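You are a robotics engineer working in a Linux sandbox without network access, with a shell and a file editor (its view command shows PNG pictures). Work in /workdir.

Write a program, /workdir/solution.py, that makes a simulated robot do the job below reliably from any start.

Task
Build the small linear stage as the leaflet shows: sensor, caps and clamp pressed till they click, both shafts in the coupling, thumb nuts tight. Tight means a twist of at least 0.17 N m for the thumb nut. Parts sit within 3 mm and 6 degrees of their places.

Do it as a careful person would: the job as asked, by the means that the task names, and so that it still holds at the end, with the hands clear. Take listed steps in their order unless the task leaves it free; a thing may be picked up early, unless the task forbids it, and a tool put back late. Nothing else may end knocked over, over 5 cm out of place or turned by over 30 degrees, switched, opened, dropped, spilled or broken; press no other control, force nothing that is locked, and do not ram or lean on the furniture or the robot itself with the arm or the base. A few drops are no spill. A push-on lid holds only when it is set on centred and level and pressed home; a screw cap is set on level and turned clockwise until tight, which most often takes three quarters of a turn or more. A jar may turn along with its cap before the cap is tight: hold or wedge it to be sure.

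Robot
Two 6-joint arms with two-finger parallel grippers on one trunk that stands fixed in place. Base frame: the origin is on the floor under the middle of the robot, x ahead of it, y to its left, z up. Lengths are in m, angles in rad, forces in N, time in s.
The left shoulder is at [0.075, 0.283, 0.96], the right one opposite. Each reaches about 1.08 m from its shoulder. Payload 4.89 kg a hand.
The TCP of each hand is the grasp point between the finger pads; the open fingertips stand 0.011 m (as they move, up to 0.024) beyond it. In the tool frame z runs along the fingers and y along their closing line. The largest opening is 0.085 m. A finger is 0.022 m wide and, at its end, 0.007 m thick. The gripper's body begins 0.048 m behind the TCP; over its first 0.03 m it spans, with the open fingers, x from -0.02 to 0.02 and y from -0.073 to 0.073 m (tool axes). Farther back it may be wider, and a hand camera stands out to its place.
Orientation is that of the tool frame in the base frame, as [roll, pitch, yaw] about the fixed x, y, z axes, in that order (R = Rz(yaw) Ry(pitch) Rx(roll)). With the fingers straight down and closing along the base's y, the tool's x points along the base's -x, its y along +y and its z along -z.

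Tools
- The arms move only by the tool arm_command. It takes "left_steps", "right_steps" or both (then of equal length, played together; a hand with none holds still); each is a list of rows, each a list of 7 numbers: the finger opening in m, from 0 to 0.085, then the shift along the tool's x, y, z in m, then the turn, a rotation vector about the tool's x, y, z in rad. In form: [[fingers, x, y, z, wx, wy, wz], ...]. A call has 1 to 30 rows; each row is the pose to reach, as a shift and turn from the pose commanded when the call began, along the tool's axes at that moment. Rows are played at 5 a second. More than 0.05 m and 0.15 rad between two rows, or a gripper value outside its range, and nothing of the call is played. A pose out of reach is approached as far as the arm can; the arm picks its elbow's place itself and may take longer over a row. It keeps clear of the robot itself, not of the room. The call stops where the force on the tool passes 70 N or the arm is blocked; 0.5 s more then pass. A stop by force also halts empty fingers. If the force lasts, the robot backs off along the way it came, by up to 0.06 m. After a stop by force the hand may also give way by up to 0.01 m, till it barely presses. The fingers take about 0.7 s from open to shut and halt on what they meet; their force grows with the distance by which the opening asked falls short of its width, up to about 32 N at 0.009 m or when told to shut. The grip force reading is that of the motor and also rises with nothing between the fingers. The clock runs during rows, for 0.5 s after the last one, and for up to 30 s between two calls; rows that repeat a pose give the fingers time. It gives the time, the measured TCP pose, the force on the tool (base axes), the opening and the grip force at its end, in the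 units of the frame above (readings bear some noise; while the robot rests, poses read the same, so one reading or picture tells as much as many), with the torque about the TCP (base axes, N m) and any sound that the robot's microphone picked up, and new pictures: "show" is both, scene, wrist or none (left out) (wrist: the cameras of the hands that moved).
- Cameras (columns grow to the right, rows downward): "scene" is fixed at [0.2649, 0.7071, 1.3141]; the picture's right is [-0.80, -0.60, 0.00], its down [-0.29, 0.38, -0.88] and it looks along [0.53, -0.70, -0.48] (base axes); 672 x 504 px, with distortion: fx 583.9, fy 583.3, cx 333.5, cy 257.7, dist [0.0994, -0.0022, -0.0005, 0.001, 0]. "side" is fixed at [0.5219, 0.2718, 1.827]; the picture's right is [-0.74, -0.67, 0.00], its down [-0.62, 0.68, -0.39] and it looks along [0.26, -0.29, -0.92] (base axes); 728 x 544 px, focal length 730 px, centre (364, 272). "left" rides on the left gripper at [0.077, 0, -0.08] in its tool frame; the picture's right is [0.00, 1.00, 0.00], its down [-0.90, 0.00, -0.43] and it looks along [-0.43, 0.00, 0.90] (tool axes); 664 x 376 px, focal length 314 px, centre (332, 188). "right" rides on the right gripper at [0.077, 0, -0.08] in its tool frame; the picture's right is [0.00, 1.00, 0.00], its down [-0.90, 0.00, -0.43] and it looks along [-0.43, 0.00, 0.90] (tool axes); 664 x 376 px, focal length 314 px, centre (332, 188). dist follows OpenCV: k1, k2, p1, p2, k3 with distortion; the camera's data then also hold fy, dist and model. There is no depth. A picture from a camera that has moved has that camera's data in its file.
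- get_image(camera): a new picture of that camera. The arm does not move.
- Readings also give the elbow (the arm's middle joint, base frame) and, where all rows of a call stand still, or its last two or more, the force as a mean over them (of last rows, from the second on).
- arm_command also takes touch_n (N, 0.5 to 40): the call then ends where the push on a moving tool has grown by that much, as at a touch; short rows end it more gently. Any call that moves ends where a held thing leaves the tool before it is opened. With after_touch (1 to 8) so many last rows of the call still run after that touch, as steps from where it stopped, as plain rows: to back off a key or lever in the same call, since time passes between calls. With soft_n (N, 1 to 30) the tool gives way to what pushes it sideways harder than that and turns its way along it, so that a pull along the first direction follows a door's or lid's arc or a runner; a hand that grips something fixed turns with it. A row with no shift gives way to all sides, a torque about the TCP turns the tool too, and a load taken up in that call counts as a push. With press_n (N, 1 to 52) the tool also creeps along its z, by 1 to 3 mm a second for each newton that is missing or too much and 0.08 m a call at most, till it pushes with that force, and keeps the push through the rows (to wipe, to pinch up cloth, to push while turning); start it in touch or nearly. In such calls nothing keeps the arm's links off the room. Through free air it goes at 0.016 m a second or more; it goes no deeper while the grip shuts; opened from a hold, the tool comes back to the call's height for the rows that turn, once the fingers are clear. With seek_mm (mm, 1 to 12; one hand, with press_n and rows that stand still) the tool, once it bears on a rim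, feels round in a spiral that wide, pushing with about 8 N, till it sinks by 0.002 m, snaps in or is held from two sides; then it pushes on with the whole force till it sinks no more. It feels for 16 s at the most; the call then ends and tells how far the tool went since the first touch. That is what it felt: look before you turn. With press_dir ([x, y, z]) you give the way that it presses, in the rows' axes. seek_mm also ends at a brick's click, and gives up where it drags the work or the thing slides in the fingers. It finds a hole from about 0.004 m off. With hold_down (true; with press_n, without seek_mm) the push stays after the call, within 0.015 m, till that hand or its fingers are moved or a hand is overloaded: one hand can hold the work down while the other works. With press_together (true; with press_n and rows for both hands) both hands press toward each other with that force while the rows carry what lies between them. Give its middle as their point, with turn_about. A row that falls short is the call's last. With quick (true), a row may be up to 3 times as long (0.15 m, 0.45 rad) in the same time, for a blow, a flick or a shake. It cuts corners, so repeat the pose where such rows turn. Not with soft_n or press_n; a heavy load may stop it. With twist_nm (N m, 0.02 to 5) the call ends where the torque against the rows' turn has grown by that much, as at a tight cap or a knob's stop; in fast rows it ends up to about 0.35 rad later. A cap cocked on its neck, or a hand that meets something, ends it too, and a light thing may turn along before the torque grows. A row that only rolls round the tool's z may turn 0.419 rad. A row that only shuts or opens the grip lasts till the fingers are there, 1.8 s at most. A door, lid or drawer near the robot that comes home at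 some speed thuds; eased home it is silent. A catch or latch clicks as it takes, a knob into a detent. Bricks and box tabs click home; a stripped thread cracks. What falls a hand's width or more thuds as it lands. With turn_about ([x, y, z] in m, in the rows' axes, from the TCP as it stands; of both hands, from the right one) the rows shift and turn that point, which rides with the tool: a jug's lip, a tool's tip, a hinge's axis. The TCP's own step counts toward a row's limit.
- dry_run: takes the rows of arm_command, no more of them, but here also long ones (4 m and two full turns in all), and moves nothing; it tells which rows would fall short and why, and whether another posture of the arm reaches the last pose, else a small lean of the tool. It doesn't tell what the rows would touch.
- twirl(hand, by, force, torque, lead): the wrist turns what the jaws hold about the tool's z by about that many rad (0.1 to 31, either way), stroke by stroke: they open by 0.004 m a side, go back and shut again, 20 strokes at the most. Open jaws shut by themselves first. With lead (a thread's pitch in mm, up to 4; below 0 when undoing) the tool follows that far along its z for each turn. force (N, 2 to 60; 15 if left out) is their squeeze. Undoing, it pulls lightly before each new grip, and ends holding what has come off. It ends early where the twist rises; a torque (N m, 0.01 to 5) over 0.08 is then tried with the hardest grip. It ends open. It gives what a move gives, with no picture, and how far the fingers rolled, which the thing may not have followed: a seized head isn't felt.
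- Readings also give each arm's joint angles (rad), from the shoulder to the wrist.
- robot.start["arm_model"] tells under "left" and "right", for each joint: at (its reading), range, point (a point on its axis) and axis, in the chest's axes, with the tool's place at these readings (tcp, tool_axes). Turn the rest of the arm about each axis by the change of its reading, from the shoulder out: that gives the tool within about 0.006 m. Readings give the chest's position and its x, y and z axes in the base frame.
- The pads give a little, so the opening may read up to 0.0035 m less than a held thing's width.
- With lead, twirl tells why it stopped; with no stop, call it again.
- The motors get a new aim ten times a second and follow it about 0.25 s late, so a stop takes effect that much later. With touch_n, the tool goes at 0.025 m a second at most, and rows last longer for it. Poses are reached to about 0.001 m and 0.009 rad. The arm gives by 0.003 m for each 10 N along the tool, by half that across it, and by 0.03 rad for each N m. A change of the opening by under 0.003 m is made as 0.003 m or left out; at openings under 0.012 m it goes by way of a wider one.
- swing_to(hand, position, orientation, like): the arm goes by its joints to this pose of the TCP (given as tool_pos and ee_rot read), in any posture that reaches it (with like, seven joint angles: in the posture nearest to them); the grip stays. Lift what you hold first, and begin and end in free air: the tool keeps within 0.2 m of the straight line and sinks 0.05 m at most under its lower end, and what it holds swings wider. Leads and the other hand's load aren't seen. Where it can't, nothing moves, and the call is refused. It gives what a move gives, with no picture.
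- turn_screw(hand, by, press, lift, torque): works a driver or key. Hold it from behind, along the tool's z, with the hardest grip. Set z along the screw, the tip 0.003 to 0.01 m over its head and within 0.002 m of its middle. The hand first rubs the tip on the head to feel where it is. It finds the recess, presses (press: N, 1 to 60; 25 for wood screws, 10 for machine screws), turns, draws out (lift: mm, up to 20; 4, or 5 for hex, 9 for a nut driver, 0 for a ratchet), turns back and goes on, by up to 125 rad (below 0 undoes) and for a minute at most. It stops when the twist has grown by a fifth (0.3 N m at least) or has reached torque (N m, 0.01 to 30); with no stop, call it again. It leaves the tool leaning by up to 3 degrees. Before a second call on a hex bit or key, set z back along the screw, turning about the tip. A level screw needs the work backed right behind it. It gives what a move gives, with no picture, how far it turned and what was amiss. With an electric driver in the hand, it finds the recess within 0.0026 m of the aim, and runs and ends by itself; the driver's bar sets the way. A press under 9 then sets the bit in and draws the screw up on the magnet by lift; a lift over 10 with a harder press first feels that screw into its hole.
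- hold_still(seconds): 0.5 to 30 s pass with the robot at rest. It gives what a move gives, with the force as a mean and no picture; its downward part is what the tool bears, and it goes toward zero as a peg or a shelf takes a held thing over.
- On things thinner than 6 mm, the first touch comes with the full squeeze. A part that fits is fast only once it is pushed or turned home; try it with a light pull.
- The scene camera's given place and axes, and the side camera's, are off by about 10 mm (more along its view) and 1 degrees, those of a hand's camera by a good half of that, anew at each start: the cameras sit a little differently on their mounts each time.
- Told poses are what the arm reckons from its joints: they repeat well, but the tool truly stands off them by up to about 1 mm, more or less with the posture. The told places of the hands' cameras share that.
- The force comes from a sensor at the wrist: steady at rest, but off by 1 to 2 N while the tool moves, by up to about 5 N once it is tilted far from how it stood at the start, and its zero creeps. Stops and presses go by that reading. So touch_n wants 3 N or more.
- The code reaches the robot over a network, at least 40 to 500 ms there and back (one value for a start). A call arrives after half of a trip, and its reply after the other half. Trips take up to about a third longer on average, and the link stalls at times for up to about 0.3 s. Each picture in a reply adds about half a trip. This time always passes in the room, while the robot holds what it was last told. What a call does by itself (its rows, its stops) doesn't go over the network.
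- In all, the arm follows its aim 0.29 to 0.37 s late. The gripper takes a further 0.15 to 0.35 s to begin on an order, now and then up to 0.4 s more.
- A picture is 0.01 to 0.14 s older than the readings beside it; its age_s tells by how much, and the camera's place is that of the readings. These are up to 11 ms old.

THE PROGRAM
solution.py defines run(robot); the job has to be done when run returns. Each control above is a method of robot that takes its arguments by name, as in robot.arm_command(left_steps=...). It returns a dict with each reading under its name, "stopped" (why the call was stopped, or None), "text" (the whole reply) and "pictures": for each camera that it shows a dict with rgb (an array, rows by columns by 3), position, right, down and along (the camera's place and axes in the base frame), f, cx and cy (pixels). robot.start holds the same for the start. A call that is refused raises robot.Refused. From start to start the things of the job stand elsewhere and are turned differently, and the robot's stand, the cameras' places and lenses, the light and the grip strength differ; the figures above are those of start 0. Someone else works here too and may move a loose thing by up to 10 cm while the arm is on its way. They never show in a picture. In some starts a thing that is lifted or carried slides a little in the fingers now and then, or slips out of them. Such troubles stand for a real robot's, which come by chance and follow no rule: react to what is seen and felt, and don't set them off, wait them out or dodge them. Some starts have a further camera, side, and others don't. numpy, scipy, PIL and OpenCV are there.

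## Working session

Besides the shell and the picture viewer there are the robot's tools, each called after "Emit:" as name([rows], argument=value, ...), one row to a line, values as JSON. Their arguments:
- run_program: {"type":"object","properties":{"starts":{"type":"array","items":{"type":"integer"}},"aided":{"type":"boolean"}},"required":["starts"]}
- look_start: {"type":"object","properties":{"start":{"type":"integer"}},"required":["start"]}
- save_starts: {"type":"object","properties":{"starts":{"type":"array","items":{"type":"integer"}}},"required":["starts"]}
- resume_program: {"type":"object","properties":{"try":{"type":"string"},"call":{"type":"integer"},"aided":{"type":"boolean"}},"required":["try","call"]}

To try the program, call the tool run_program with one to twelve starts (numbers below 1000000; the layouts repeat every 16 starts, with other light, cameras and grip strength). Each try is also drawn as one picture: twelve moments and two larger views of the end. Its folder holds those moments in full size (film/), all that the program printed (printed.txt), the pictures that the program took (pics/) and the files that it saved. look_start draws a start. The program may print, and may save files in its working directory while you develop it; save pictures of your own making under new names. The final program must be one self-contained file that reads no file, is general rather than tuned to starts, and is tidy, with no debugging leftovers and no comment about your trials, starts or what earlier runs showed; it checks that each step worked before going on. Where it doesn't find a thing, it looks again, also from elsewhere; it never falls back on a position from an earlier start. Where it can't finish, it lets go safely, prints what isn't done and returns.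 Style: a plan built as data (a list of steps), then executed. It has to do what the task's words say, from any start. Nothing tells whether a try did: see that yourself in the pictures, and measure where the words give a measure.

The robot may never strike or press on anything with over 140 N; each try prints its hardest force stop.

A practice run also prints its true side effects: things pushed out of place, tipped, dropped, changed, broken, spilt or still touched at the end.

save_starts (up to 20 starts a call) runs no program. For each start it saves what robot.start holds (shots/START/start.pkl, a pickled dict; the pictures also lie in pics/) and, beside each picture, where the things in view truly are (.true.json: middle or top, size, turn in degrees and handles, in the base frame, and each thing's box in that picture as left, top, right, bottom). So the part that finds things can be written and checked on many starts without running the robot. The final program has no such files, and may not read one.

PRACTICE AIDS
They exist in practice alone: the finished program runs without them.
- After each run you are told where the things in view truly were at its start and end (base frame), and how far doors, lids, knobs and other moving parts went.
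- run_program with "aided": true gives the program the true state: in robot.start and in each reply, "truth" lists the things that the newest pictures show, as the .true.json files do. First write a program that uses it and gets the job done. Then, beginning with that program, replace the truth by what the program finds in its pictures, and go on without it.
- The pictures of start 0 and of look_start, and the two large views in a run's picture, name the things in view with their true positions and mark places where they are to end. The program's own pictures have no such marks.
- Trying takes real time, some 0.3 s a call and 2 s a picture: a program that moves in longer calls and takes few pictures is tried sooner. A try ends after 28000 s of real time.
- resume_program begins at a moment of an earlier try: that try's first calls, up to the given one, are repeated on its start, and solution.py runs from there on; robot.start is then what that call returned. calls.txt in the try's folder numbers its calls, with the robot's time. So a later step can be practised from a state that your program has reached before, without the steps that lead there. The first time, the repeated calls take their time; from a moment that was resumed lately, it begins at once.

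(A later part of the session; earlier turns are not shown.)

```bash
cd /workdir && ls dev dev/src runs | head -100 && wc -l dev/src/*.py && cat dev/src/00_head.py dev/src/10_solids.py dev/src/15_models.py dev/src/17_kinds.py
```

```text
dev:
ba.py
cal2.py
col.npy
col.py
col2.py
collect.py
data.py
dims.py
e1.py
e2.py
ed.py
fing.py
lat.py
lay.py
lib0.py
m1.png
m2.png
mk.sh
mont.py
mounts.pkl
o2.py
ortho.py
pmodels.py
quiet.py
sharp.py
show.py
src
src_old
t1.py
t2.py
trace.py
v1.py
v2.py
v3.py
v4.py
v5.py

dev/src:
00_head.py
10_solids.py
15_models.py
17_kinds.py
20_view.py
25_fit.py
30_arm.py
40_cell.py
50_grasp.py
60_steps.py

runs:
002_start0
003_start12
004_start16
004_start17
004_start18
004_start19
005_start20
005_start21
005_start22
005_start23
005_start24
005_start25
005_start26
005_start27
005_start28
005_start29
005_start30
005_start31
006_start0
007_start0
008_start3
009_start3
010_start0
010_start1
010_start2
010_start3
   80 dev/src/00_head.py
  125 dev/src/10_solids.py
  103 dev/src/15_models.py
   79 dev/src/17_kinds.py
  117 dev/src/20_view.py
  224 dev/src/25_fit.py
  133 dev/src/30_arm.py
  167 dev/src/40_cell.py
  146 dev/src/50_grasp.py
  195 dev/src/60_steps.py
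 1369 total
"""Builds the small linear stage of the leaflet with two arms and their hand cameras.

Every part is modelled as a few convex prisms. The models are fitted to the edges in the hand
cameras' pictures: on the table, in the fingers and, as a check, in place on the bed. PLAN, at the
end of the file, lists the leaflet's steps; run() carries them out.

Shapes are drawn in mm; everything else is in m, rad, N and s. Poses are 4 x 4 matrices.
"""
from dataclasses import dataclass
from functools import cached_property, lru_cache
from itertools import product
from operator import itemgetter

import cv2
import numpy as np
from scipy.spatial.transform import Rotation

MM = 0.001
DEG = np.pi / 180
QUARTER = 90 * DEG
TABLE_Z = 0.74
X, Y, Z = np.eye(3)
first_of = itemgetter(0)


class Trouble(Exception):
    """Something did not go as it should; the step may be tried again."""


# ---------------------------------------------------------------- poses

def pose(place=(0, 0, 0), turn=(0, 0, 0)):
    """The pose with this place and this rotation vector."""
    out = np.eye(4)
    out[:3, :3] = cv2.Rodrigues(np.array(turn, float))[0]
    out[:3, 3] = place
    return out


def inverse(frame):
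    out = np.eye(4)
    out[:3, :3] = frame[:3, :3].T
    out[:3, 3] = -frame[:3, 3] @ frame[:3, :3]
    return out


def carry(frame, points):
    """Points of a frame in that frame's parent."""
    return np.asarray(points) @ frame[:3, :3].T + frame[:3, 3]


def shifted(frame, shift):
    """A pose moved along its parent's axes."""
    out = frame.copy()
    out[:3, 3] += shift
    return out


def turn_of(frame):
    return Rotation.from_matrix(frame[:3, :3]).as_rotvec()


def gap(a, b):
    """The distance and the angle between two poses."""
    cosine = (np.sum(a[:3, :3] * b[:3, :3]) - 1) / 2
    return np.linalg.norm(a[:3, 3] - b[:3, 3]), np.arccos(np.clip(cosine, -1, 1))


DOWN = pose(turn=np.pi * Y)


def downward(place, yaw=0.0, lean=(0.0, 0.0, 0.0)):
    """A tool pose with the fingers down. At yaw 0 the camera looks away from the robot."""
    return pose(place, yaw * Z) @ pose(turn=lean) @ DOWN


def unit(vectors):
    return vectors / (np.linalg.norm(vectors, axis=-1, keepdims=True) + 1e-12)


# ---------------------------------------------------------------- solids

TABLE, GREY, BLACK, RED, BLUE, ORANGE, GOLD, WOOD, STEEL, UNSEEN = range(10)
COLOURS = np.array([[94, 120, 106], [125, 125, 125], [28, 28, 28], [115, 36, 32], [43, 73, 135], [176, 84, 32],
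                    [135, 105, 28], [150, 112, 65], [110, 110, 110]], float)


class Prism:
    """A convex outline drawn out along an axis; the outline runs anticlockwise in the next two axes."""

    def __init__(self, colour, axis, outline, low, high):
        outline = np.array(outline, float) * MM
        count = len(outline)
        order = np.argsort([(axis + 1) % 3, (axis + 2) % 3, axis])
        below, above = (np.c_[outline, np.full(count, end * MM)][:, order] for end in (low, high))
        along = np.eye(3)[axis]
        sides = unit(np.cross(np.roll(below, -1, 0) - below, along))
        side = np.arange(count)
        self.colour = colour
        self.corners = np.r_[below, above]
        self.normals = np.r_[sides, [-along, along]]
        self.offsets = np.r_[np.sum(sides * below, 1), -low * MM, high * MM]
        self.starts = np.r_[below, above, below]
        self.ends = np.r_[np.roll(below, -1, 0), np.roll(above, -1, 0), above]
        self.flanks = self.normals[np.c_[np.tile(side, 3), np.r_[[count] * count, [count + 1] * count, np.roll(side, 1)]]]
        self.smooth = np.sum(self.flanks[:, 0] * self.flanks[:, 1], 1) > 0.6


def box(colour, x, y, z):
    (x0, x1), (y0, y1) = sorted(x), sorted(y)
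    return Prism(colour, 2, [(x0, y0), (x1, y0), (x1, y1), (x0, y1)], *z)


def rod(colour, axis, centre, radius, span):
    count = 24 if radius > 6 else 12
    angles = np.arange(count) * 2 * np.pi / count
    radius = radius * 2 / (1 + np.cos(np.pi / count))
    return Prism(colour, axis, np.array(centre) + radius * np.c_[np.cos(angles), np.sin(angles)], *span)


def both(half):
    return -half, half


class Shape:
    """A union of prisms that rays can be cast at."""

    def __init__(self, *prisms):
        self.prisms = prisms
        for name in ("corners", "normals", "offsets", "starts", "ends", "flanks", "smooth"):
            setattr(self, name, np.concatenate([getattr(prism, name) for prism in prisms]))
        counts = [len(prism.offsets) for prism in prisms]
        self.first = np.cumsum([0] + counts[:-1])
        self.owner = np.repeat(np.arange(len(prisms)), counts)
        self.colours = np.array([prism.colour for prism in prisms])
        self.low, self.high = self.corners.min(0), self.corners.max(0)
        self.radius = np.linalg.norm(self.corners, axis=1).max()

    def cast(self, eye, rays):
        """For each ray: how many of its lengths away it hits (inf if not), the colour and the normal there."""
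        reach, colour, normal = np.full(len(rays), np.inf), np.full(len(rays), TABLE), np.zeros((len(rays), 3))
        ends = (np.array([self.low, self.high]) - eye)[:, None] / np.where(rays == 0, 1e-12, rays)
        near = np.flatnonzero(ends.min(0).max(1) <= ends.max(0).min(1))
        if len(near):
            slope = (rays[near] @ self.normals.T).astype(np.float32)
            slope[slope == 0] = 1e-12
            t = (self.offsets - self.normals @ eye).astype(np.float32) / slope
            entries = np.where(slope < 0, t, -np.inf)
            enter = np.maximum.reduceat(entries, self.first, axis=1)
            leave = np.minimum.reduceat(np.where(slope > 0, t, np.inf), self.first, axis=1)
            enter[(enter > leave) | (enter < 0)] = np.inf
            prism = enter.argmin(1)
            face = np.where(self.owner == prism[:, None], entries, -np.inf).argmax(1)
            hit = np.isfinite(enter.min(1))
            reach[near] = enter.min(1)
            colour[near[hit]], normal[near[hit]] = self.colours[prism[hit]], self.normals[face[hit]]
        return reach, colour, normal

    def distance(self, points):
        """A lower bound on each point's distance from the shape; below 0 inside it."""
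        heights = points @ self.normals.T - self.offsets
        return np.maximum.reduceat(heights, self.first, axis=1).min(1)

    def along_edges(self, edges, counts):
        """So many points on each of these edges, and the edges' directions there."""
        counts = np.ceil(counts).astype(int)
        edge = np.repeat(edges, counts)
        share = (np.arange(len(edge)) - np.repeat(np.cumsum(counts) - counts, counts) + 0.5) / np.repeat(counts, counts)
        run = self.ends[edge] - self.starts[edge]
        return self.starts[edge] + share[:, None] * run, unit(run)

    @cached_property
    def cloud(self):
        """Points all over the shape's edges."""
        lengths = np.linalg.norm(self.ends - self.starts, axis=1)
        points = np.r_[self.corners, self.along_edges(np.arange(len(lengths)), lengths / (7 * MM))[0]]
        return points[np.unique(np.round(points / (2 * MM)), axis=0, return_index=True)[1]]

    def outline(self, eye, focal, spacing):
        """Points about every few pixels on the edges seen from eye: place, direction, colours left and right."""
        facing = np.einsum("eki,ei->ek", self.flanks, eye - self.starts) > 0
        shown = np.flatnonzero(np.where(self.smooth, facing[:, 0] != facing[:, 1], facing.any(1)))
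        angle = np.linalg.norm(unit(self.starts[shown] - eye) - unit(self.ends[shown] - eye), axis=1)
        points, runs = self.along_edges(shown, angle * focal / spacing)
        rays = points - eye
        depth = np.linalg.norm(rays, axis=1)
        aside = unit(np.cross(rays, runs)) * (depth / focal)[:, None] * 0.7
        reach, colour, normal = (np.split(a, 3) for a in self.cast(eye, np.r_[rays, rays - aside, rays + aside]))
        crease = np.sum(normal[1] * normal[2], 1) < 0.5
        keep = (reach[0] > 1 - 0.25 * MM / depth) & ((colour[1] != colour[2]) | crease)
        return points[keep], runs[keep], colour[1][keep], colour[2][keep]


def touches(first, second, margin):
    """Whether two (shape, pose) pairs come closer than the margin."""
    if gap(first[1], second[1])[0] > first[0].radius + second[0].radius + margin:
        return False
    for (shape, place), (other, other_place) in ((first, second), (second, first)):
        points = carry(inverse(place) @ other_place, other.cloud)
        points = points[np.all((points > shape.low - margin) & (points < shape.high + margin), axis=1)]
        if len(points) and shape.distance(points).min() < margin:
            return True
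    return False


# ---------------------------------------------------------------- the parts' shapes

SIDES = (-1, 1)
BLOCKS_X, POSTS_X, SOCKET = (-37, 159), -111, (121, -27)


def bed_shape():
    """The bed, about the middle of its underside, with x pointing away from the motor."""
    prisms = [box(GREY, both(171), both(37.8), (0, 19.8)), box(GREY, (-25, 147), both(6), (19, 28)),
              box(BLACK, (-170.5, -82), both(18), (19, 24.7))]
    x, y = SOCKET
    for s in SIDES:
        prisms += [box(BLACK, both(171.1), (s * 16.7, s * 21.4), (15, 20)),
                   box(BLACK, (POSTS_X - 7, POSTS_X + 7), (s * 21.5, s * 30), (19, 67)),
                   rod(STEEL, 2, (POSTS_X, s * 26.25), 2.4, (67, 75.6)),
                   box(BLACK, (x + s * 7.5, x + s * 10.5), (y - 9.5, y + 9.5), (19, 28)),
                   box(BLACK, (x - 10.5, x + 10.5), (y + s * 6.5, y + s * 9.5), (19, 28))]
    for x in BLOCKS_X:
        prisms.append(box(BLACK, (x - 8, x + 8), both(21), (19, 41.8)))
        for s in SIDES:
            prisms += [box(BLACK, (x - 8, x + 8), (s * 4.2, s * 21), (41, 50.4)),
                       rod(STEEL, 2, (x, s * 14), 2.4, (50, 59))]
    return Shape(*prisms)


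def carriage_shape():
    prisms = [box(RED, both(25), both(28), (7, 13.8))]
    for s in SIDES:
        prisms += [box(RED, both(25), (s * 6.5, s * 28), (0, 8)), box(RED, both(25), (s * 11.3, s * 28), (13, 37)),
                   rod(STEEL, 2, (s * 18, s * 20), 2.9, (37, 52.5))]
        prisms += [box(RED, (end * 12, end * 25), (s * 5.7, s * 12), (13, 36)) for end in SIDES]
    return Shape(*prisms)


def motor_shape():
    """The motor, about the middle of its body, with x along its shaft."""
    outline = [(21, -17), (21, 17), (17, 21), (-17, 21), (-21, 17), (-21, -17), (-17, -21), (17, -21)]
    bands = ((BLACK, -34, -18), (GREY, -18, -10), (BLACK, -10, 25), (GREY, 25, 34))
    return Shape(*[Prism(colour, 0, outline, *span) for colour, *span in bands], rod(STEEL, 0, (0, 0), 4, (34, 50)))


def bar_shape(colour, half_length, hole):
    return Shape(box(colour, both(8), both(half_length), both(8)),
                 *[rod(BLACK, 2, (0, s * hole), 2.8, both(8.05)) for s in SIDES])


BED = bed_shape()
CARRIAGE = carriage_shape()
MOTOR = motor_shape()
CAP = bar_shape(BLUE, 21, 14)
CLAMP = bar_shape(ORANGE, 30, 26.25)
SENSOR = Shape(box(GOLD, both(7), both(6), both(15)), rod(BLACK, 2, (0, 0), 3.5, (14, 15.05)))
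SCREW = Shape(box(GOLD, both(9.9), both(10.8), both(10.8)), rod(STEEL, 0, (0, 0), 4.8, (-82.5, 96.5)),
              rod(STEEL, 0, (0, 0), 4, (-119, 113)))
COUPLING = Shape(rod(GOLD, 0, (0, 0), 10.7, both(14.8)), rod(BLACK, 0, (0, 0), 4.3, both(14.85)))
PLATE = Shape(box(BLACK, both(45), both(29), both(5)))
NUT = Shape(rod(GOLD, 2, (0, 0), 11, (-3, 8.7)), rod(GOLD, 2, (0, 0), 7, (-9, 0)),
            rod(BLACK, 2, (0, 0), 3.25, (-9.05, 8.75)))
REST = Shape(box(WOOD, both(95), both(55), (0, 6)))
LEAFLET = Shape(Prism(GREY, 0, [(-96, 0), (-86, 0), (47, 261), (39, 265)], *both(210)),
                box(GREY, both(210), both(96), (0, 3)))

OPEN = 0.085


def tip(opening):
    """How far the fingertips stand beyond the TCP at this opening."""
    return np.sqrt(0.0566 ** 2 - (opening / 2 - 0.0064) ** 2) - 0.0326


def pad_prisms(width):
    """The two finger pads in the tool's frame, this many mm apart."""
    end, inner = tip(width * MM) / MM, width / 2 + 0.3
    corner = [(end - 5 + 5 * np.sin(angle), 6 + 5 * np.cos(angle)) for angle in np.arange(4) * 30 * DEG]
    outline = [(end - 37.5, -11), *[(z, -x) for z, x in corner], *corner[::-1], (end - 37.5, 11)]
    return [Prism(colour, 1, outline, *sorted((s * (inner + low), s * (inner + high))))
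            for s in SIDES for colour, low, high in ((BLACK, 0, 1.5), (GREY, 1.5, 6.65))]


@lru_cache(maxsize=None)
def gripper_shape(width):
    """The gripper with its camera and wrist in the tool's frame, open by this many mm."""
    end, inner = tip(width * MM) / MM, width / 2
    prisms = pad_prisms(width) + [box(BLACK, both(32), both(38), (-100, -62)), rod(BLACK, 2, (0, 0), 44, (-270, -90)),
                                  box(BLACK, (35, 108), both(26), (-125, -68))]
    links = ((8, [(inner + 6, end - 18), (inner + 6, end - 50), (inner + 20, end - 40), (inner + 13, end - 19)]),
             (14, [(inner + 1, end - 37), (inner + 1, end - 52), (inner + 31, end - 57), (inner + 30, end - 46),
                   (inner + 16, end - 36)]),
             (14, [(inner + 18, end - 52), (20, -90), (66, -92), (68, -68), (inner + 30, end - 48)]),
             (19.5, [(inner + 1, end - 41), (6, -77), (17, -83), (inner + 13, end - 47), (inner + 9, end - 39)]))
    for s, (half, outline) in product(SIDES, links):
        hull = cv2.convexHull(np.float32(outline) * np.float32([s, 1]))[:, 0]
        prisms.append(Prism(BLACK, 0, hull, *both(half)))
    return Shape(*prisms)


def gripper(opening):
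    return gripper_shape(round(min(opening, OPEN) / MM))


PADS = Shape(*pad_prisms(OPEN / MM))


# ---------------------------------------------------------------- kinds of things

def turns(axis, count):
    return [pose(turn=2 * np.pi * k / count * axis) for k in range(count)]


def combined(first, second):
    return [a @ b for a in first for b in second]


@dataclass(eq=False)
class Grasp:
    """The tool's pose in a part's frame, the part's width there, and whether it can be fitted when held so."""
    tool: np.ndarray
    width: float
    fits: bool
    cost: float


def pinches(width, depth, yaws, x=0, z=0, fits=True):
    """The grasps, at every lean, with the fingertips about depth beyond the point (x, 0, z); mm and degrees."""
    return [Grasp(downward((x * MM, 0, z * MM), yaw * DEG, lean * DEG * Y) @ pose(((depth - less) * MM - tip(width * MM)) * Z),
                  width * MM, fits, 0.06 * less)
            for yaw, lean, less in product(yaws, range(-180, 180, 15), (0, 1.5, 3))]


@dataclass(eq=False)
class Kind:
    """A shape, the turns that leave it the same, its grasps, and the turns that lay it on its other sides."""
    name: str
    shape: Shape
    symmetries: list
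    grasps: list = ()
    tumbles: tuple = ()
    floor: float = 0.0

    def resting(self, turn=(0, 0, 0), floor=0.0):
        """The pose in which the shape, turned so, lies at the origin of a floor this high over the table."""
        turned = pose(turn=turn)
        return shifted(turned, (TABLE_Z + floor - carry(turned, self.shape.corners)[:, 2].min()) * Z)

    def gap(self, a, b):
        """The distance and the angle between two poses of this shape."""
        return min((gap(a, b @ symmetry) for symmetry in self.symmetries), key=lambda both_gaps: both_gaps[1])


@dataclass(eq=False)
class Thing:
    """A thing, its pose where that is known, and its pose on the bed once it is fitted."""
    kind: Kind
    place: np.ndarray = None
    seat: np.ndarray = None

    @property
    def body(self):
        return self.kind.shape, self.place


ALONG, ACROSS = (0, 180), (90, -90)
KINDS = {kind.name: kind for kind in (
    Kind("bed", BED, turns(Z, 1)),
    Kind("leaflet", LEAFLET, turns(Z, 1)),
    Kind("rest", REST, turns(Z, 2)),
    Kind("carriage", CARRIAGE, turns(Z, 2), pinches(50, 8, ACROSS, z=24) + pinches(56, 8, ALONG, z=24),
         (QUARTER * X, QUARTER * Y)),
    Kind("motor", MOTOR, turns(X, 4), pinches(42, 10, ALONG, x=-20), (-QUARTER * Y,)),
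    Kind("plate", PLATE, turns(Z, 2), pinches(58, 3.5, ALONG), floor=16 * MM),
    Kind("screw", SCREW, turns(X, 4), pinches(10, 8, (0,), x=41) + pinches(10, 8, (180,), x=-41)),
    Kind("clamp", CLAMP, combined(turns(Z, 2), turns(Y, 2)), pinches(16, 5, ACROSS) + pinches(60, 5, ALONG, fits=False),
         (QUARTER * Y, QUARTER * X)),
    Kind("cap", CAP, combined(turns(Z, 2), turns(Y, 2)), pinches(16, 5, ACROSS) + pinches(42, 5, ALONG, fits=False),
         (QUARTER * Y, QUARTER * X)),
    Kind("coupling", COUPLING, combined(turns(X, 24), turns(Z, 2)),
         pinches(21, 4.5, ALONG) + pinches(30, 4.5, ACROSS, fits=False), (QUARTER * Y,), floor=6 * MM),
    Kind("nut", NUT, turns(Z, 24), pinches(22, 6, (0,), z=3), (QUARTER * Y, 2 * QUARTER * Y)),
    Kind("sensor", SENSOR, turns(Z, 2), pinches(14, 6, ACROSS, z=7) + pinches(12, 6, ALONG, z=7),
         (QUARTER * X, QUARTER * Y, 2 * QUARTER * X)))}
```

```bash
cd /workdir && cat dev/src/20_view.py dev/src/25_fit.py
```

```text
# ---------------------------------------------------------------- pictures

NEUTRAL = GREY, BLACK, STEEL
LIKENESS = np.eye(UNSEEN + 1, dtype=np.float32)
LIKENESS[[GREY, BLACK, RED, ORANGE, GOLD], [BLACK, GREY, BLACK, WOOD, WOOD]] = 0.3, 0.3, 0.6, 0.3, 0.4
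LIKENESS[[WOOD, WOOD, STEEL, STEEL, STEEL], [GOLD, BLACK, GREY, BLACK, TABLE]] = 0.5, 0.6, 1, 1, 0.5


def classify(image):
    """Each pixel's colour class."""
    hue, saturation, value = cv2.split(cv2.cvtColor(cv2.GaussianBlur(image, (0, 0), 0.8), cv2.COLOR_RGB2HSV))
    hue = (hue + 60) % 360 - 60
    vivid = (saturation > 0.36) & (saturation * value > 15)
    green = (saturation > 0.13) & (abs(hue - 145) < 45) & (value > 45)
    return np.select([vivid & (hue < 13), vivid & (hue < 27), vivid & (hue + 40 * saturation < 60),
                      vivid & (hue < 75), vivid & (hue > 190), green, value < 58],
                     [RED, ORANGE, WOOD, GOLD, BLUE, TABLE, BLACK], GREY)


class View:
    """A hand camera's picture, balanced on the table's colour, with the tool's pose when it was taken."""

    def __init__(self, hand, picture, tool, opening):
        self.hand, self.tool, self.opening = hand, tool, opening
        self.focal = picture["f"]
        self.centre = np.array([picture["cx"], picture["cy"]]) - 0.5
        self.size = np.array(picture["rgb"].shape[1::-1])
        image = picture["rgb"].astype(np.float32)
        self.image = image * np.float32(COLOURS[TABLE] / self.table_colour(image))
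        self.classes = classify(self.image)

    def table_colour(self, image):
        """The commonest greenish colour, which the hand remembers for pictures that show little of the table."""
        patches = cv2.resize(image, None, fx=1 / 8, fy=1 / 8, interpolation=cv2.INTER_AREA).reshape(-1, 3) + 0.1
        tints = patches[:, ::2] / patches[:, 1:2]
        if self.hand.table_colour is None:
            table = (tints.mean(1) < 0.9) & (tints.max(1) < 0.98) & (patches[:, 1] > 45)
        else:
            table = np.abs(tints - self.hand.table_colour[::2] / self.hand.table_colour[1]).max(1) < 0.05
        if table.mean() > 0.03:
            self.hand.table_colour = np.median(patches[table], 0)
        return COLOURS[TABLE] if self.hand.table_colour is None else self.hand.table_colour

    @property
    def camera(self):
        return self.tool @ self.hand.mount

    def pixels(self, points):
        """Where points of the camera's frame lie in the picture."""
        return points[..., :2] / np.maximum(points[..., 2:], 1e-3) * self.focal + self.centre

    def inside(self, pixels, margin=0):
        return np.all((pixels >= margin) & (pixels <= self.size - 1 - margin), axis=-1)

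    def render(self, bodies, pixels):
        """The depth and colour that these (shape, pose) pairs would show at the pixels."""
        rays = np.c_[(pixels - self.centre) / self.focal, np.ones(len(pixels))]
        depth, colour = np.full(len(rays), np.inf), np.full(len(rays), TABLE)
        for shape, place in bodies:
            camera = inverse(place) @ self.camera
            reach, tint, _ = shape.cast(camera[:3, 3], rays @ camera[:3, :3].T)
            colour = np.where(reach < depth, tint, colour)
            depth = np.minimum(reach, depth)
        return depth, colour

    @property
    def fingers(self):
        return gripper(self.opening), self.tool

    @cached_property
    def open_classes(self):
        """The colour classes, with the fingers and the picture's rim marked as unseen."""
        grid = np.stack(np.meshgrid(*[np.arange(2, size, 4) for size in self.size]), -1)
        hidden = np.isfinite(self.render([self.fingers], grid.reshape(-1, 2))[0]).reshape(grid.shape[:2])
        hidden = cv2.resize(cv2.dilate(np.uint8(hidden), None), self.size, interpolation=cv2.INTER_NEAREST)
        return np.pad(np.where(hidden, UNSEEN, self.classes)[1:-1, 1:-1], 1, constant_values=UNSEEN).astype(np.uint8)

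    def classes_at(self, places, offsets=np.zeros((1, 3))):
        """The colour class seen at each of the places plus each of the offsets, both in the base's axes."""
        lens = np.array([[self.focal, 0, self.centre[0] + 0.5], [0, self.focal, self.centre[1] + 0.5], [0, 0, 1]])
        matrix = lens @ self.camera[:3, :3].T
        x, y, z = np.float32(matrix @ (places - self.camera[:3, 3]).T)[:, :, None] + np.float32(matrix @ offsets.T)[:, None]
        column, row = (np.clip(value / np.maximum(z, 1e-3), 0, size - 1).astype(np.int32)
                       for value, size in zip((x, y), self.size))
        return self.open_classes[row, column]


def sample(image, pixels):
    """The image's values at a table of pixel places."""
    return cv2.remap(image, pixels.astype(np.float32), None, cv2.INTER_LINEAR, borderMode=cv2.BORDER_REPLICATE)


def find_edges(view, pixels, normals, left, right, reach):
    """How far along each normal the step from one colour to the other lies, and how plain it is (0 to 1)."""
    steps = np.arange(-reach - 1.5, reach + 1.6, 0.5)
    lines = pixels[:, None] + steps[:, None] * normals[:, None]
    along = (normals[:, ::-1] * [1, -1])[:, None]
    profile = sum(sample(view.image, lines + k * along) for k in (-1, 0, 1)) / 3
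    slope = (profile[:, 4:] - profile[:, :-4] + 2 * (profile[:, 3:-1] - profile[:, 1:-3])) / 4
    tinted = ~(np.isin(left, NEUTRAL) & np.isin(right, NEUTRAL))
    shiny = np.maximum(left, right) == STEEL
    slope = np.where((shiny & tinted)[:, None, None], 2.5 * (slope - slope.mean(2, keepdims=True)), slope)
    wanted = COLOURS[right] - COLOURS[left]
    wanted = unit(wanted - 0.9 * tinted[:, None] * wanted.mean(1, keepdims=True))
    strength = np.linalg.norm(slope, axis=2)
    either_way = (left == right) | shiny & ~tinted
    agreement = np.maximum(np.einsum("nsc,nc->ns", slope, wanted), 0.3 * strength * either_way[:, None])
    places = steps[3:-3]
    peak = (strength[:, 1:-1] >= strength[:, :-2]) & (strength[:, 1:-1] > strength[:, 2:])
    merit = peak * np.maximum(agreement[:, 1:-1], 0)
    best = (merit * np.exp(-0.7 * (places / reach) ** 2)).argmax(1)
    rows = np.arange(len(best))
    before, top, after = (strength[rows, best + k] for k in range(3))
    offsets = places[best] + 0.25 * np.clip((after - before) / np.maximum(2 * top - before - after, 1e-6), -1, 1)
    return offsets, np.clip((merit[rows, best] - 1.5) / 6, 0, 1)


# ---------------------------------------------------------------- fitting shapes to pictures

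ON_TABLE = np.array([0.02, 0.02, 0.0004, 0.002, 0.002, 0.5])


class Outline:
    """The edges of a shape that a view shows, given the other bodies that may hide them."""

    def __init__(self, view, shape, place, others):
        self.view = view
        self.points, self.runs, self.left, self.right = shape.outline((inverse(place) @ view.camera)[:3, 3], view.focal, 3)
        points, pixels, normals = self.project(place)
        shown = view.inside(pixels, 4) & (points[:, 2] > 0.03)
        for colours, side in ((self.left, -2), (self.right, 2)):
            depth, behind = view.render(others, pixels + side * normals)
            shown &= depth > points[:, 2] - 3 * MM
            np.copyto(colours, behind, where=colours == TABLE)
        self.share = shown.mean() if len(shown) else 0.0
        self.points, self.runs, self.left, self.right = (a[shown] for a in (self.points, self.runs, self.left, self.right))

    def project(self, place):
        seen = inverse(self.view.camera) @ place
        points = carry(seen, self.points)
        pixels = self.view.pixels(points)
        along = unit(self.view.pixels(carry(seen, self.points + 0.1 * MM * self.runs)) - pixels)
        return points, pixels, along[:, ::-1] * [-1, 1]

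    def measure(self, place, reach):
        """How the points' pixels change with the shape's pose and with the camera's, their errors and weights."""
        points, pixels, normals = self.project(place)
        errors, weights = find_edges(self.view, pixels, normals, self.left, self.right, reach)
        slope = np.c_[normals, -np.sum(normals * points[:, :2], 1) / points[:, 2]] * self.view.focal / points[:, 2:]
        based = slope @ self.view.camera[:3, :3].T
        by_place = np.c_[based, np.cross(self.points @ place[:3, :3].T, based)]
        return by_place, -np.c_[slope, np.cross(points, slope)], errors, weights


def robust_step(slopes, errors, weights, stiffness, strain, reach):
    """The change that best explains the errors, heedless of outliers, against a spring that is already strained."""
    change = np.zeros(len(strain))
    for scale in np.array([1, 0.6, 0.4, 0.3]) * reach:
        weighted = slopes.T * (weights / (1 + ((errors - slopes @ change) / scale) ** 2))
        change = np.linalg.solve(weighted @ slopes + stiffness, weighted @ errors - stiffness @ strain)
    return change


def nudged(place, change):
    """A pose shifted, and turned about its own origin, in the base's axes."""
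    return pose(place[:3, 3] + change[:3], change[3:]) @ shifted(place, -place[:3, 3])


def outlines(views, shape, place, others):
    found = (Outline(view, shape, place, [view.fingers, *others]) for view in views)
    return [outline for outline in found if len(outline.points) > 5]


def fit(shape, place, views, others, spread=ON_TABLE, axes=np.eye(3), reach=6):
    """The pose near this one that fits the views best. spread is its doubt along and about the axes."""
    axes = np.kron(np.eye(2), axes)
    stiffness, strain = axes / spread ** 2 @ axes.T, np.zeros(6)
    for reaches in ((reach, reach, (reach + 2) // 2), (3, 2, 2)):
        edges = outlines(views, shape, place, others)
        for span in reaches if edges else ():
            slopes, _, errors, weights = map(np.concatenate, zip(*[edge.measure(place, span) for edge in edges]))
            change = robust_step(slopes, errors, weights, stiffness, strain, span)
            place, strain = nudged(place, change), strain + change
    return place


def judge(shape, place, views, others):
    """How well the views bear out the shape's colours and edges at this pose, from 0 to 1."""
    scores, shares = [], []
    for edge in outlines(views, shape, place, others):
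        view, pixels = edge.view, edge.project(place)[1]
        *_, errors, weights = edge.measure(place, 3)
        expected = np.where(edge.left != edge.right, 1, 0.2)
        sharp = np.average(np.minimum(2 * weights, 1) * np.exp(-errors ** 2 / 2), weights=expected)
        step = int(np.sqrt(np.prod(np.ptp(pixels, axis=0)) / 1500)) + 1
        spans = [np.arange(int(low), int(high) + 1, step) for low, high in zip(pixels.min(0), pixels.max(0))]
        grid = np.stack(np.meshgrid(*spans), -1).reshape(-1, 2)
        depth, colour = view.render([(shape, place)], grid)
        shown = depth < view.render([view.fingers, *others], grid)[0]
        alike = LIKENESS[colour, view.classes[grid[:, 1], grid[:, 0]]][shown].sum() / max(shown.sum(), 1)
        scores.append(sharp * alike)
        shares.append(edge.share)
    return np.dot(scores, shares) / max(sum(shares), 0.25)


def probes(shape, rest):
    """Points in and round a resting shape, about its origin, with the colours that they show from above."""
    random = np.random.default_rng(0)
    corners = shape.corners @ rest[:3, :3].T
    margin = 3 * MM + 0.3 * min(np.ptp(corners[:, 2]), 0.04)
    places = random.uniform(corners.min(0) - 2 * margin, corners.max(0) + 2 * margin, (6000, 3))
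    places[:, 2] = corners[:, 2].min() + min(np.ptp(corners[:, 2]) / 2, 0.012)
    (top, colour, _), (bottom, _, _) = (shape.cast(eye @ rest[:3, :3], (places - eye) @ rest[:3, :3]) for eye in (9 * Z, -9 * Z))
    inner = np.flatnonzero(np.isfinite(top + bottom))
    outer = np.flatnonzero(np.isinf(top) & (abs(shape.distance(places @ rest[:3, :3]) / margin - 1) < 0.3))[:48]
    rim = inner[np.linalg.norm(places[outer, None] - places[inner[:400]], axis=2).argmin(1)]
    top, bottom = (eye + reach[inner] * (places[inner, 2] - eye) for eye, reach in ((9, top), (-9, bottom)))
    places[inner, 2] = top + (bottom - top) * random.random(len(inner)) ** 2
    order = np.c_[inner[-len(outer):], rim, outer].ravel()
    return places[order], colour[order]


def candidates(kind, rest, views, region, others, count):
    """The resting poses within a region (low and high corner) whose colours match the views best."""
    points, colours = probes(kind.shape, rest)
    step = np.clip((kind.shape.high - kind.shape.low).min() / 10, 2.5 * MM, 12 * MM)
    places = np.stack(np.meshgrid(*map(np.arange, *region, (step, step)), rest[2, 3]), -1).reshape(-1, 3)
    middle = points[colours != TABLE].mean(0, keepdims=True) * Z
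    seen = np.array([view.classes_at(places, middle)[:, 0] for view in views])
    distances = np.linalg.norm(points[:, :2], axis=1) + (colours == TABLE)
    central = colours[distances < max(np.sort(distances)[6], 9 * MM)]
    likely = np.isin(seen, central).any(0) & ~(seen == TABLE).any(0)
    places, seen = places[likely], seen[:, likely]
    for view, classes in zip(views, seen):
        ahead = carry(inverse(view.camera), places + middle)
        classes[view.render(others, view.pixels(ahead))[0] < ahead[:, 2]] = UNSEEN
    worth = np.where(colours[:, None] == TABLE, 0.4 * ~np.isin(np.arange(UNSEEN + 1), colours), 0) + LIKENESS[colours]
    worth[:, UNSEEN] = 0

    def scores(chosen, turned):
        total, weight = np.zeros(len(chosen)), np.full(len(chosen), 0.1 * len(turned))
        for view, classes in zip(views, seen):
            shown = classes[chosen] != UNSEEN
            found = view.classes_at(places[chosen[shown]], turned)
            total[shown] += worth[np.arange(len(turned)), found].sum(1)
            weight[shown] += (found != UNSEEN).sum(1)
        return total / weight

    repeats = sum(np.allclose(rest[2, :3] @ symmetry[:3, :3], rest[2, :3]) for symmetry in kind.symmetries)
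    found = []
    for yaw in np.arange(0, 2 * np.pi / repeats, min(2 * step / kind.shape.radius, 15 * DEG)):
        turned, chosen = carry(pose(turn=yaw * Z), points), np.arange(len(places))
        for used, kept in ((12, 500), (48, 60), (len(points), 30)):
            score = scores(chosen, turned[:used])
            best = np.argsort(-score)[:kept]
            chosen, score = chosen[best], score[best]
        found += [(value, index, yaw) for value, index in zip(score, chosen) if value > 0.45]
    distinct = []
    for _, index, yaw in sorted(found, reverse=True):
        place = pose(places[index] * (1, 1, 0), yaw * Z) @ rest
        near = [other for other in distinct if gap(place, other)[0] < 0.01 + 0.2 * kind.shape.radius]
        if len(near) < 4 and all(kind.gap(place, other)[1] > 25 * DEG for other in near):
            distinct.append(place)
        if len(distinct) == count:
            break
    return distinct


def detect(kind, rests, views, region, others):
    """The (score, pose) pairs at which the views may show a thing of this kind, best first."""
    found = []
    for rest in rests:
        for place in candidates(kind, rest, views, region, others, 12):
            if kind.shape.radius > 0.1:
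                place = fit(kind.shape, place, views, others, reach=14)
            place = fit(kind.shape, place, views, others)
            if not any(touches((kind.shape, place), other, -2.5 * MM) for other in others):
                found.append((judge(kind.shape, place, views, others), place))
    found.sort(key=lambda pair: -pair[0])
    return [best_way_round(kind, found[0][1], views, others)] + found[1:] if found else []


def best_way_round(kind, place, views, others):
    """The (score, pose) that fits best among this pose and its quarter turns about the vertical."""
    ways = []
    for way in (nudged(place, np.r_[0, 0, 0, quarter * QUARTER * Z]) for quarter in range(4)):
        if all(kind.gap(way, other)[1] > 20 * DEG for other in ways):
            ways.append(way)
    fitted = [fit(kind.shape, way, views, others) for way in ways]
    return max(((judge(kind.shape, way, views, others), way) for way in fitted), key=lambda pair: pair[0])


def table_top(views):
    """The low and the high corner of the table as the views show it."""
    grid = np.stack(np.meshgrid(np.arange(0.3, 1.5, 0.01), np.arange(-1.1, 1.1, 0.01), TABLE_Z), -1)[:, :, 0]
    green = np.any([view.classes_at(grid.reshape(-1, 3)) == TABLE for view in views], 0).reshape(grid.shape[:2])
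    _, patches, sizes, _ = cv2.connectedComponentsWithStats(cv2.morphologyEx(np.uint8(green), cv2.MORPH_OPEN, None))
    top = grid[patches == 1 + sizes[1:, cv2.CC_STAT_AREA].argmax()]
    return top[:, :2].min(0), top[:, :2].max(0)


# ---------------------------------------------------------------- the hand cameras' true places

def find_pads(hand, views):
    """Shifts the camera's mount to where the open pads' edges show in all of the views."""
    greys = [cv2.GaussianBlur(np.log(view.image.mean(2) + 20), (0, 0), 1.5) for view in views]
    slopes = [np.dstack(np.gradient(grey)[::-1]) for grey in greys]
    points, _, normals = Outline(views[0], PADS, views[0].tool, []).project(views[0].tool)
    points, normals = points[::3], np.float32(normals[::3])
    shifts = np.array(list(product(range(-15, 16), range(-15, 16), range(-28, 29, 2)))) * MM
    pixels = views[0].pixels(points - shifts[:, None])
    score = sum(np.minimum(abs(np.einsum("spc,pc->sp", sample(slope, pixels), normals)), 0.08).sum(1) for slope in slopes)
    hand.mount = hand.mount @ pose(shifts[score.argmax()])


def calibrate(hand, views, things):
    """Fits the camera's mount, and the things' poses with it, to the open pads and the things in the views."""
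    spread = np.r_[[0.02] * 3, [0.01] * 3, np.tile(ON_TABLE, len(things))]
    strain = np.zeros(len(spread))
    for reaches in ((5, 4, 3), (3, 2, 2)):
        edges = [(None, Outline(view, PADS, view.tool, [])) for view in views]
        for index, thing in enumerate(things):
            others = [other.body for other in things if other is not thing]
            edges += [(index, edge) for edge in outlines(views, *thing.body, others)]
        for reach in reaches:
            rows = []
            for index, edge in edges:
                place = edge.view.tool if index is None else things[index].place
                by_place, by_mount, errors, weights = edge.measure(place, reach)
                slopes = np.zeros((len(errors), len(things) + 1, 6))
                slopes[:, 0] = by_mount
                if index is not None:
                    slopes[:, index + 1] = by_place
                rows.append((slopes.reshape(len(errors), -1), errors, weights / (len(views) if index is None else 1)))
            change = robust_step(*map(np.concatenate, zip(*rows)), np.diag(spread ** -2), strain, reach)
            strain += change
            hand.mount = hand.mount @ pose(change[:3], change[3:6])
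            for thing, part in zip(things, change[6:].reshape(-1, 6)):
                thing.place = nudged(thing.place, part)
```

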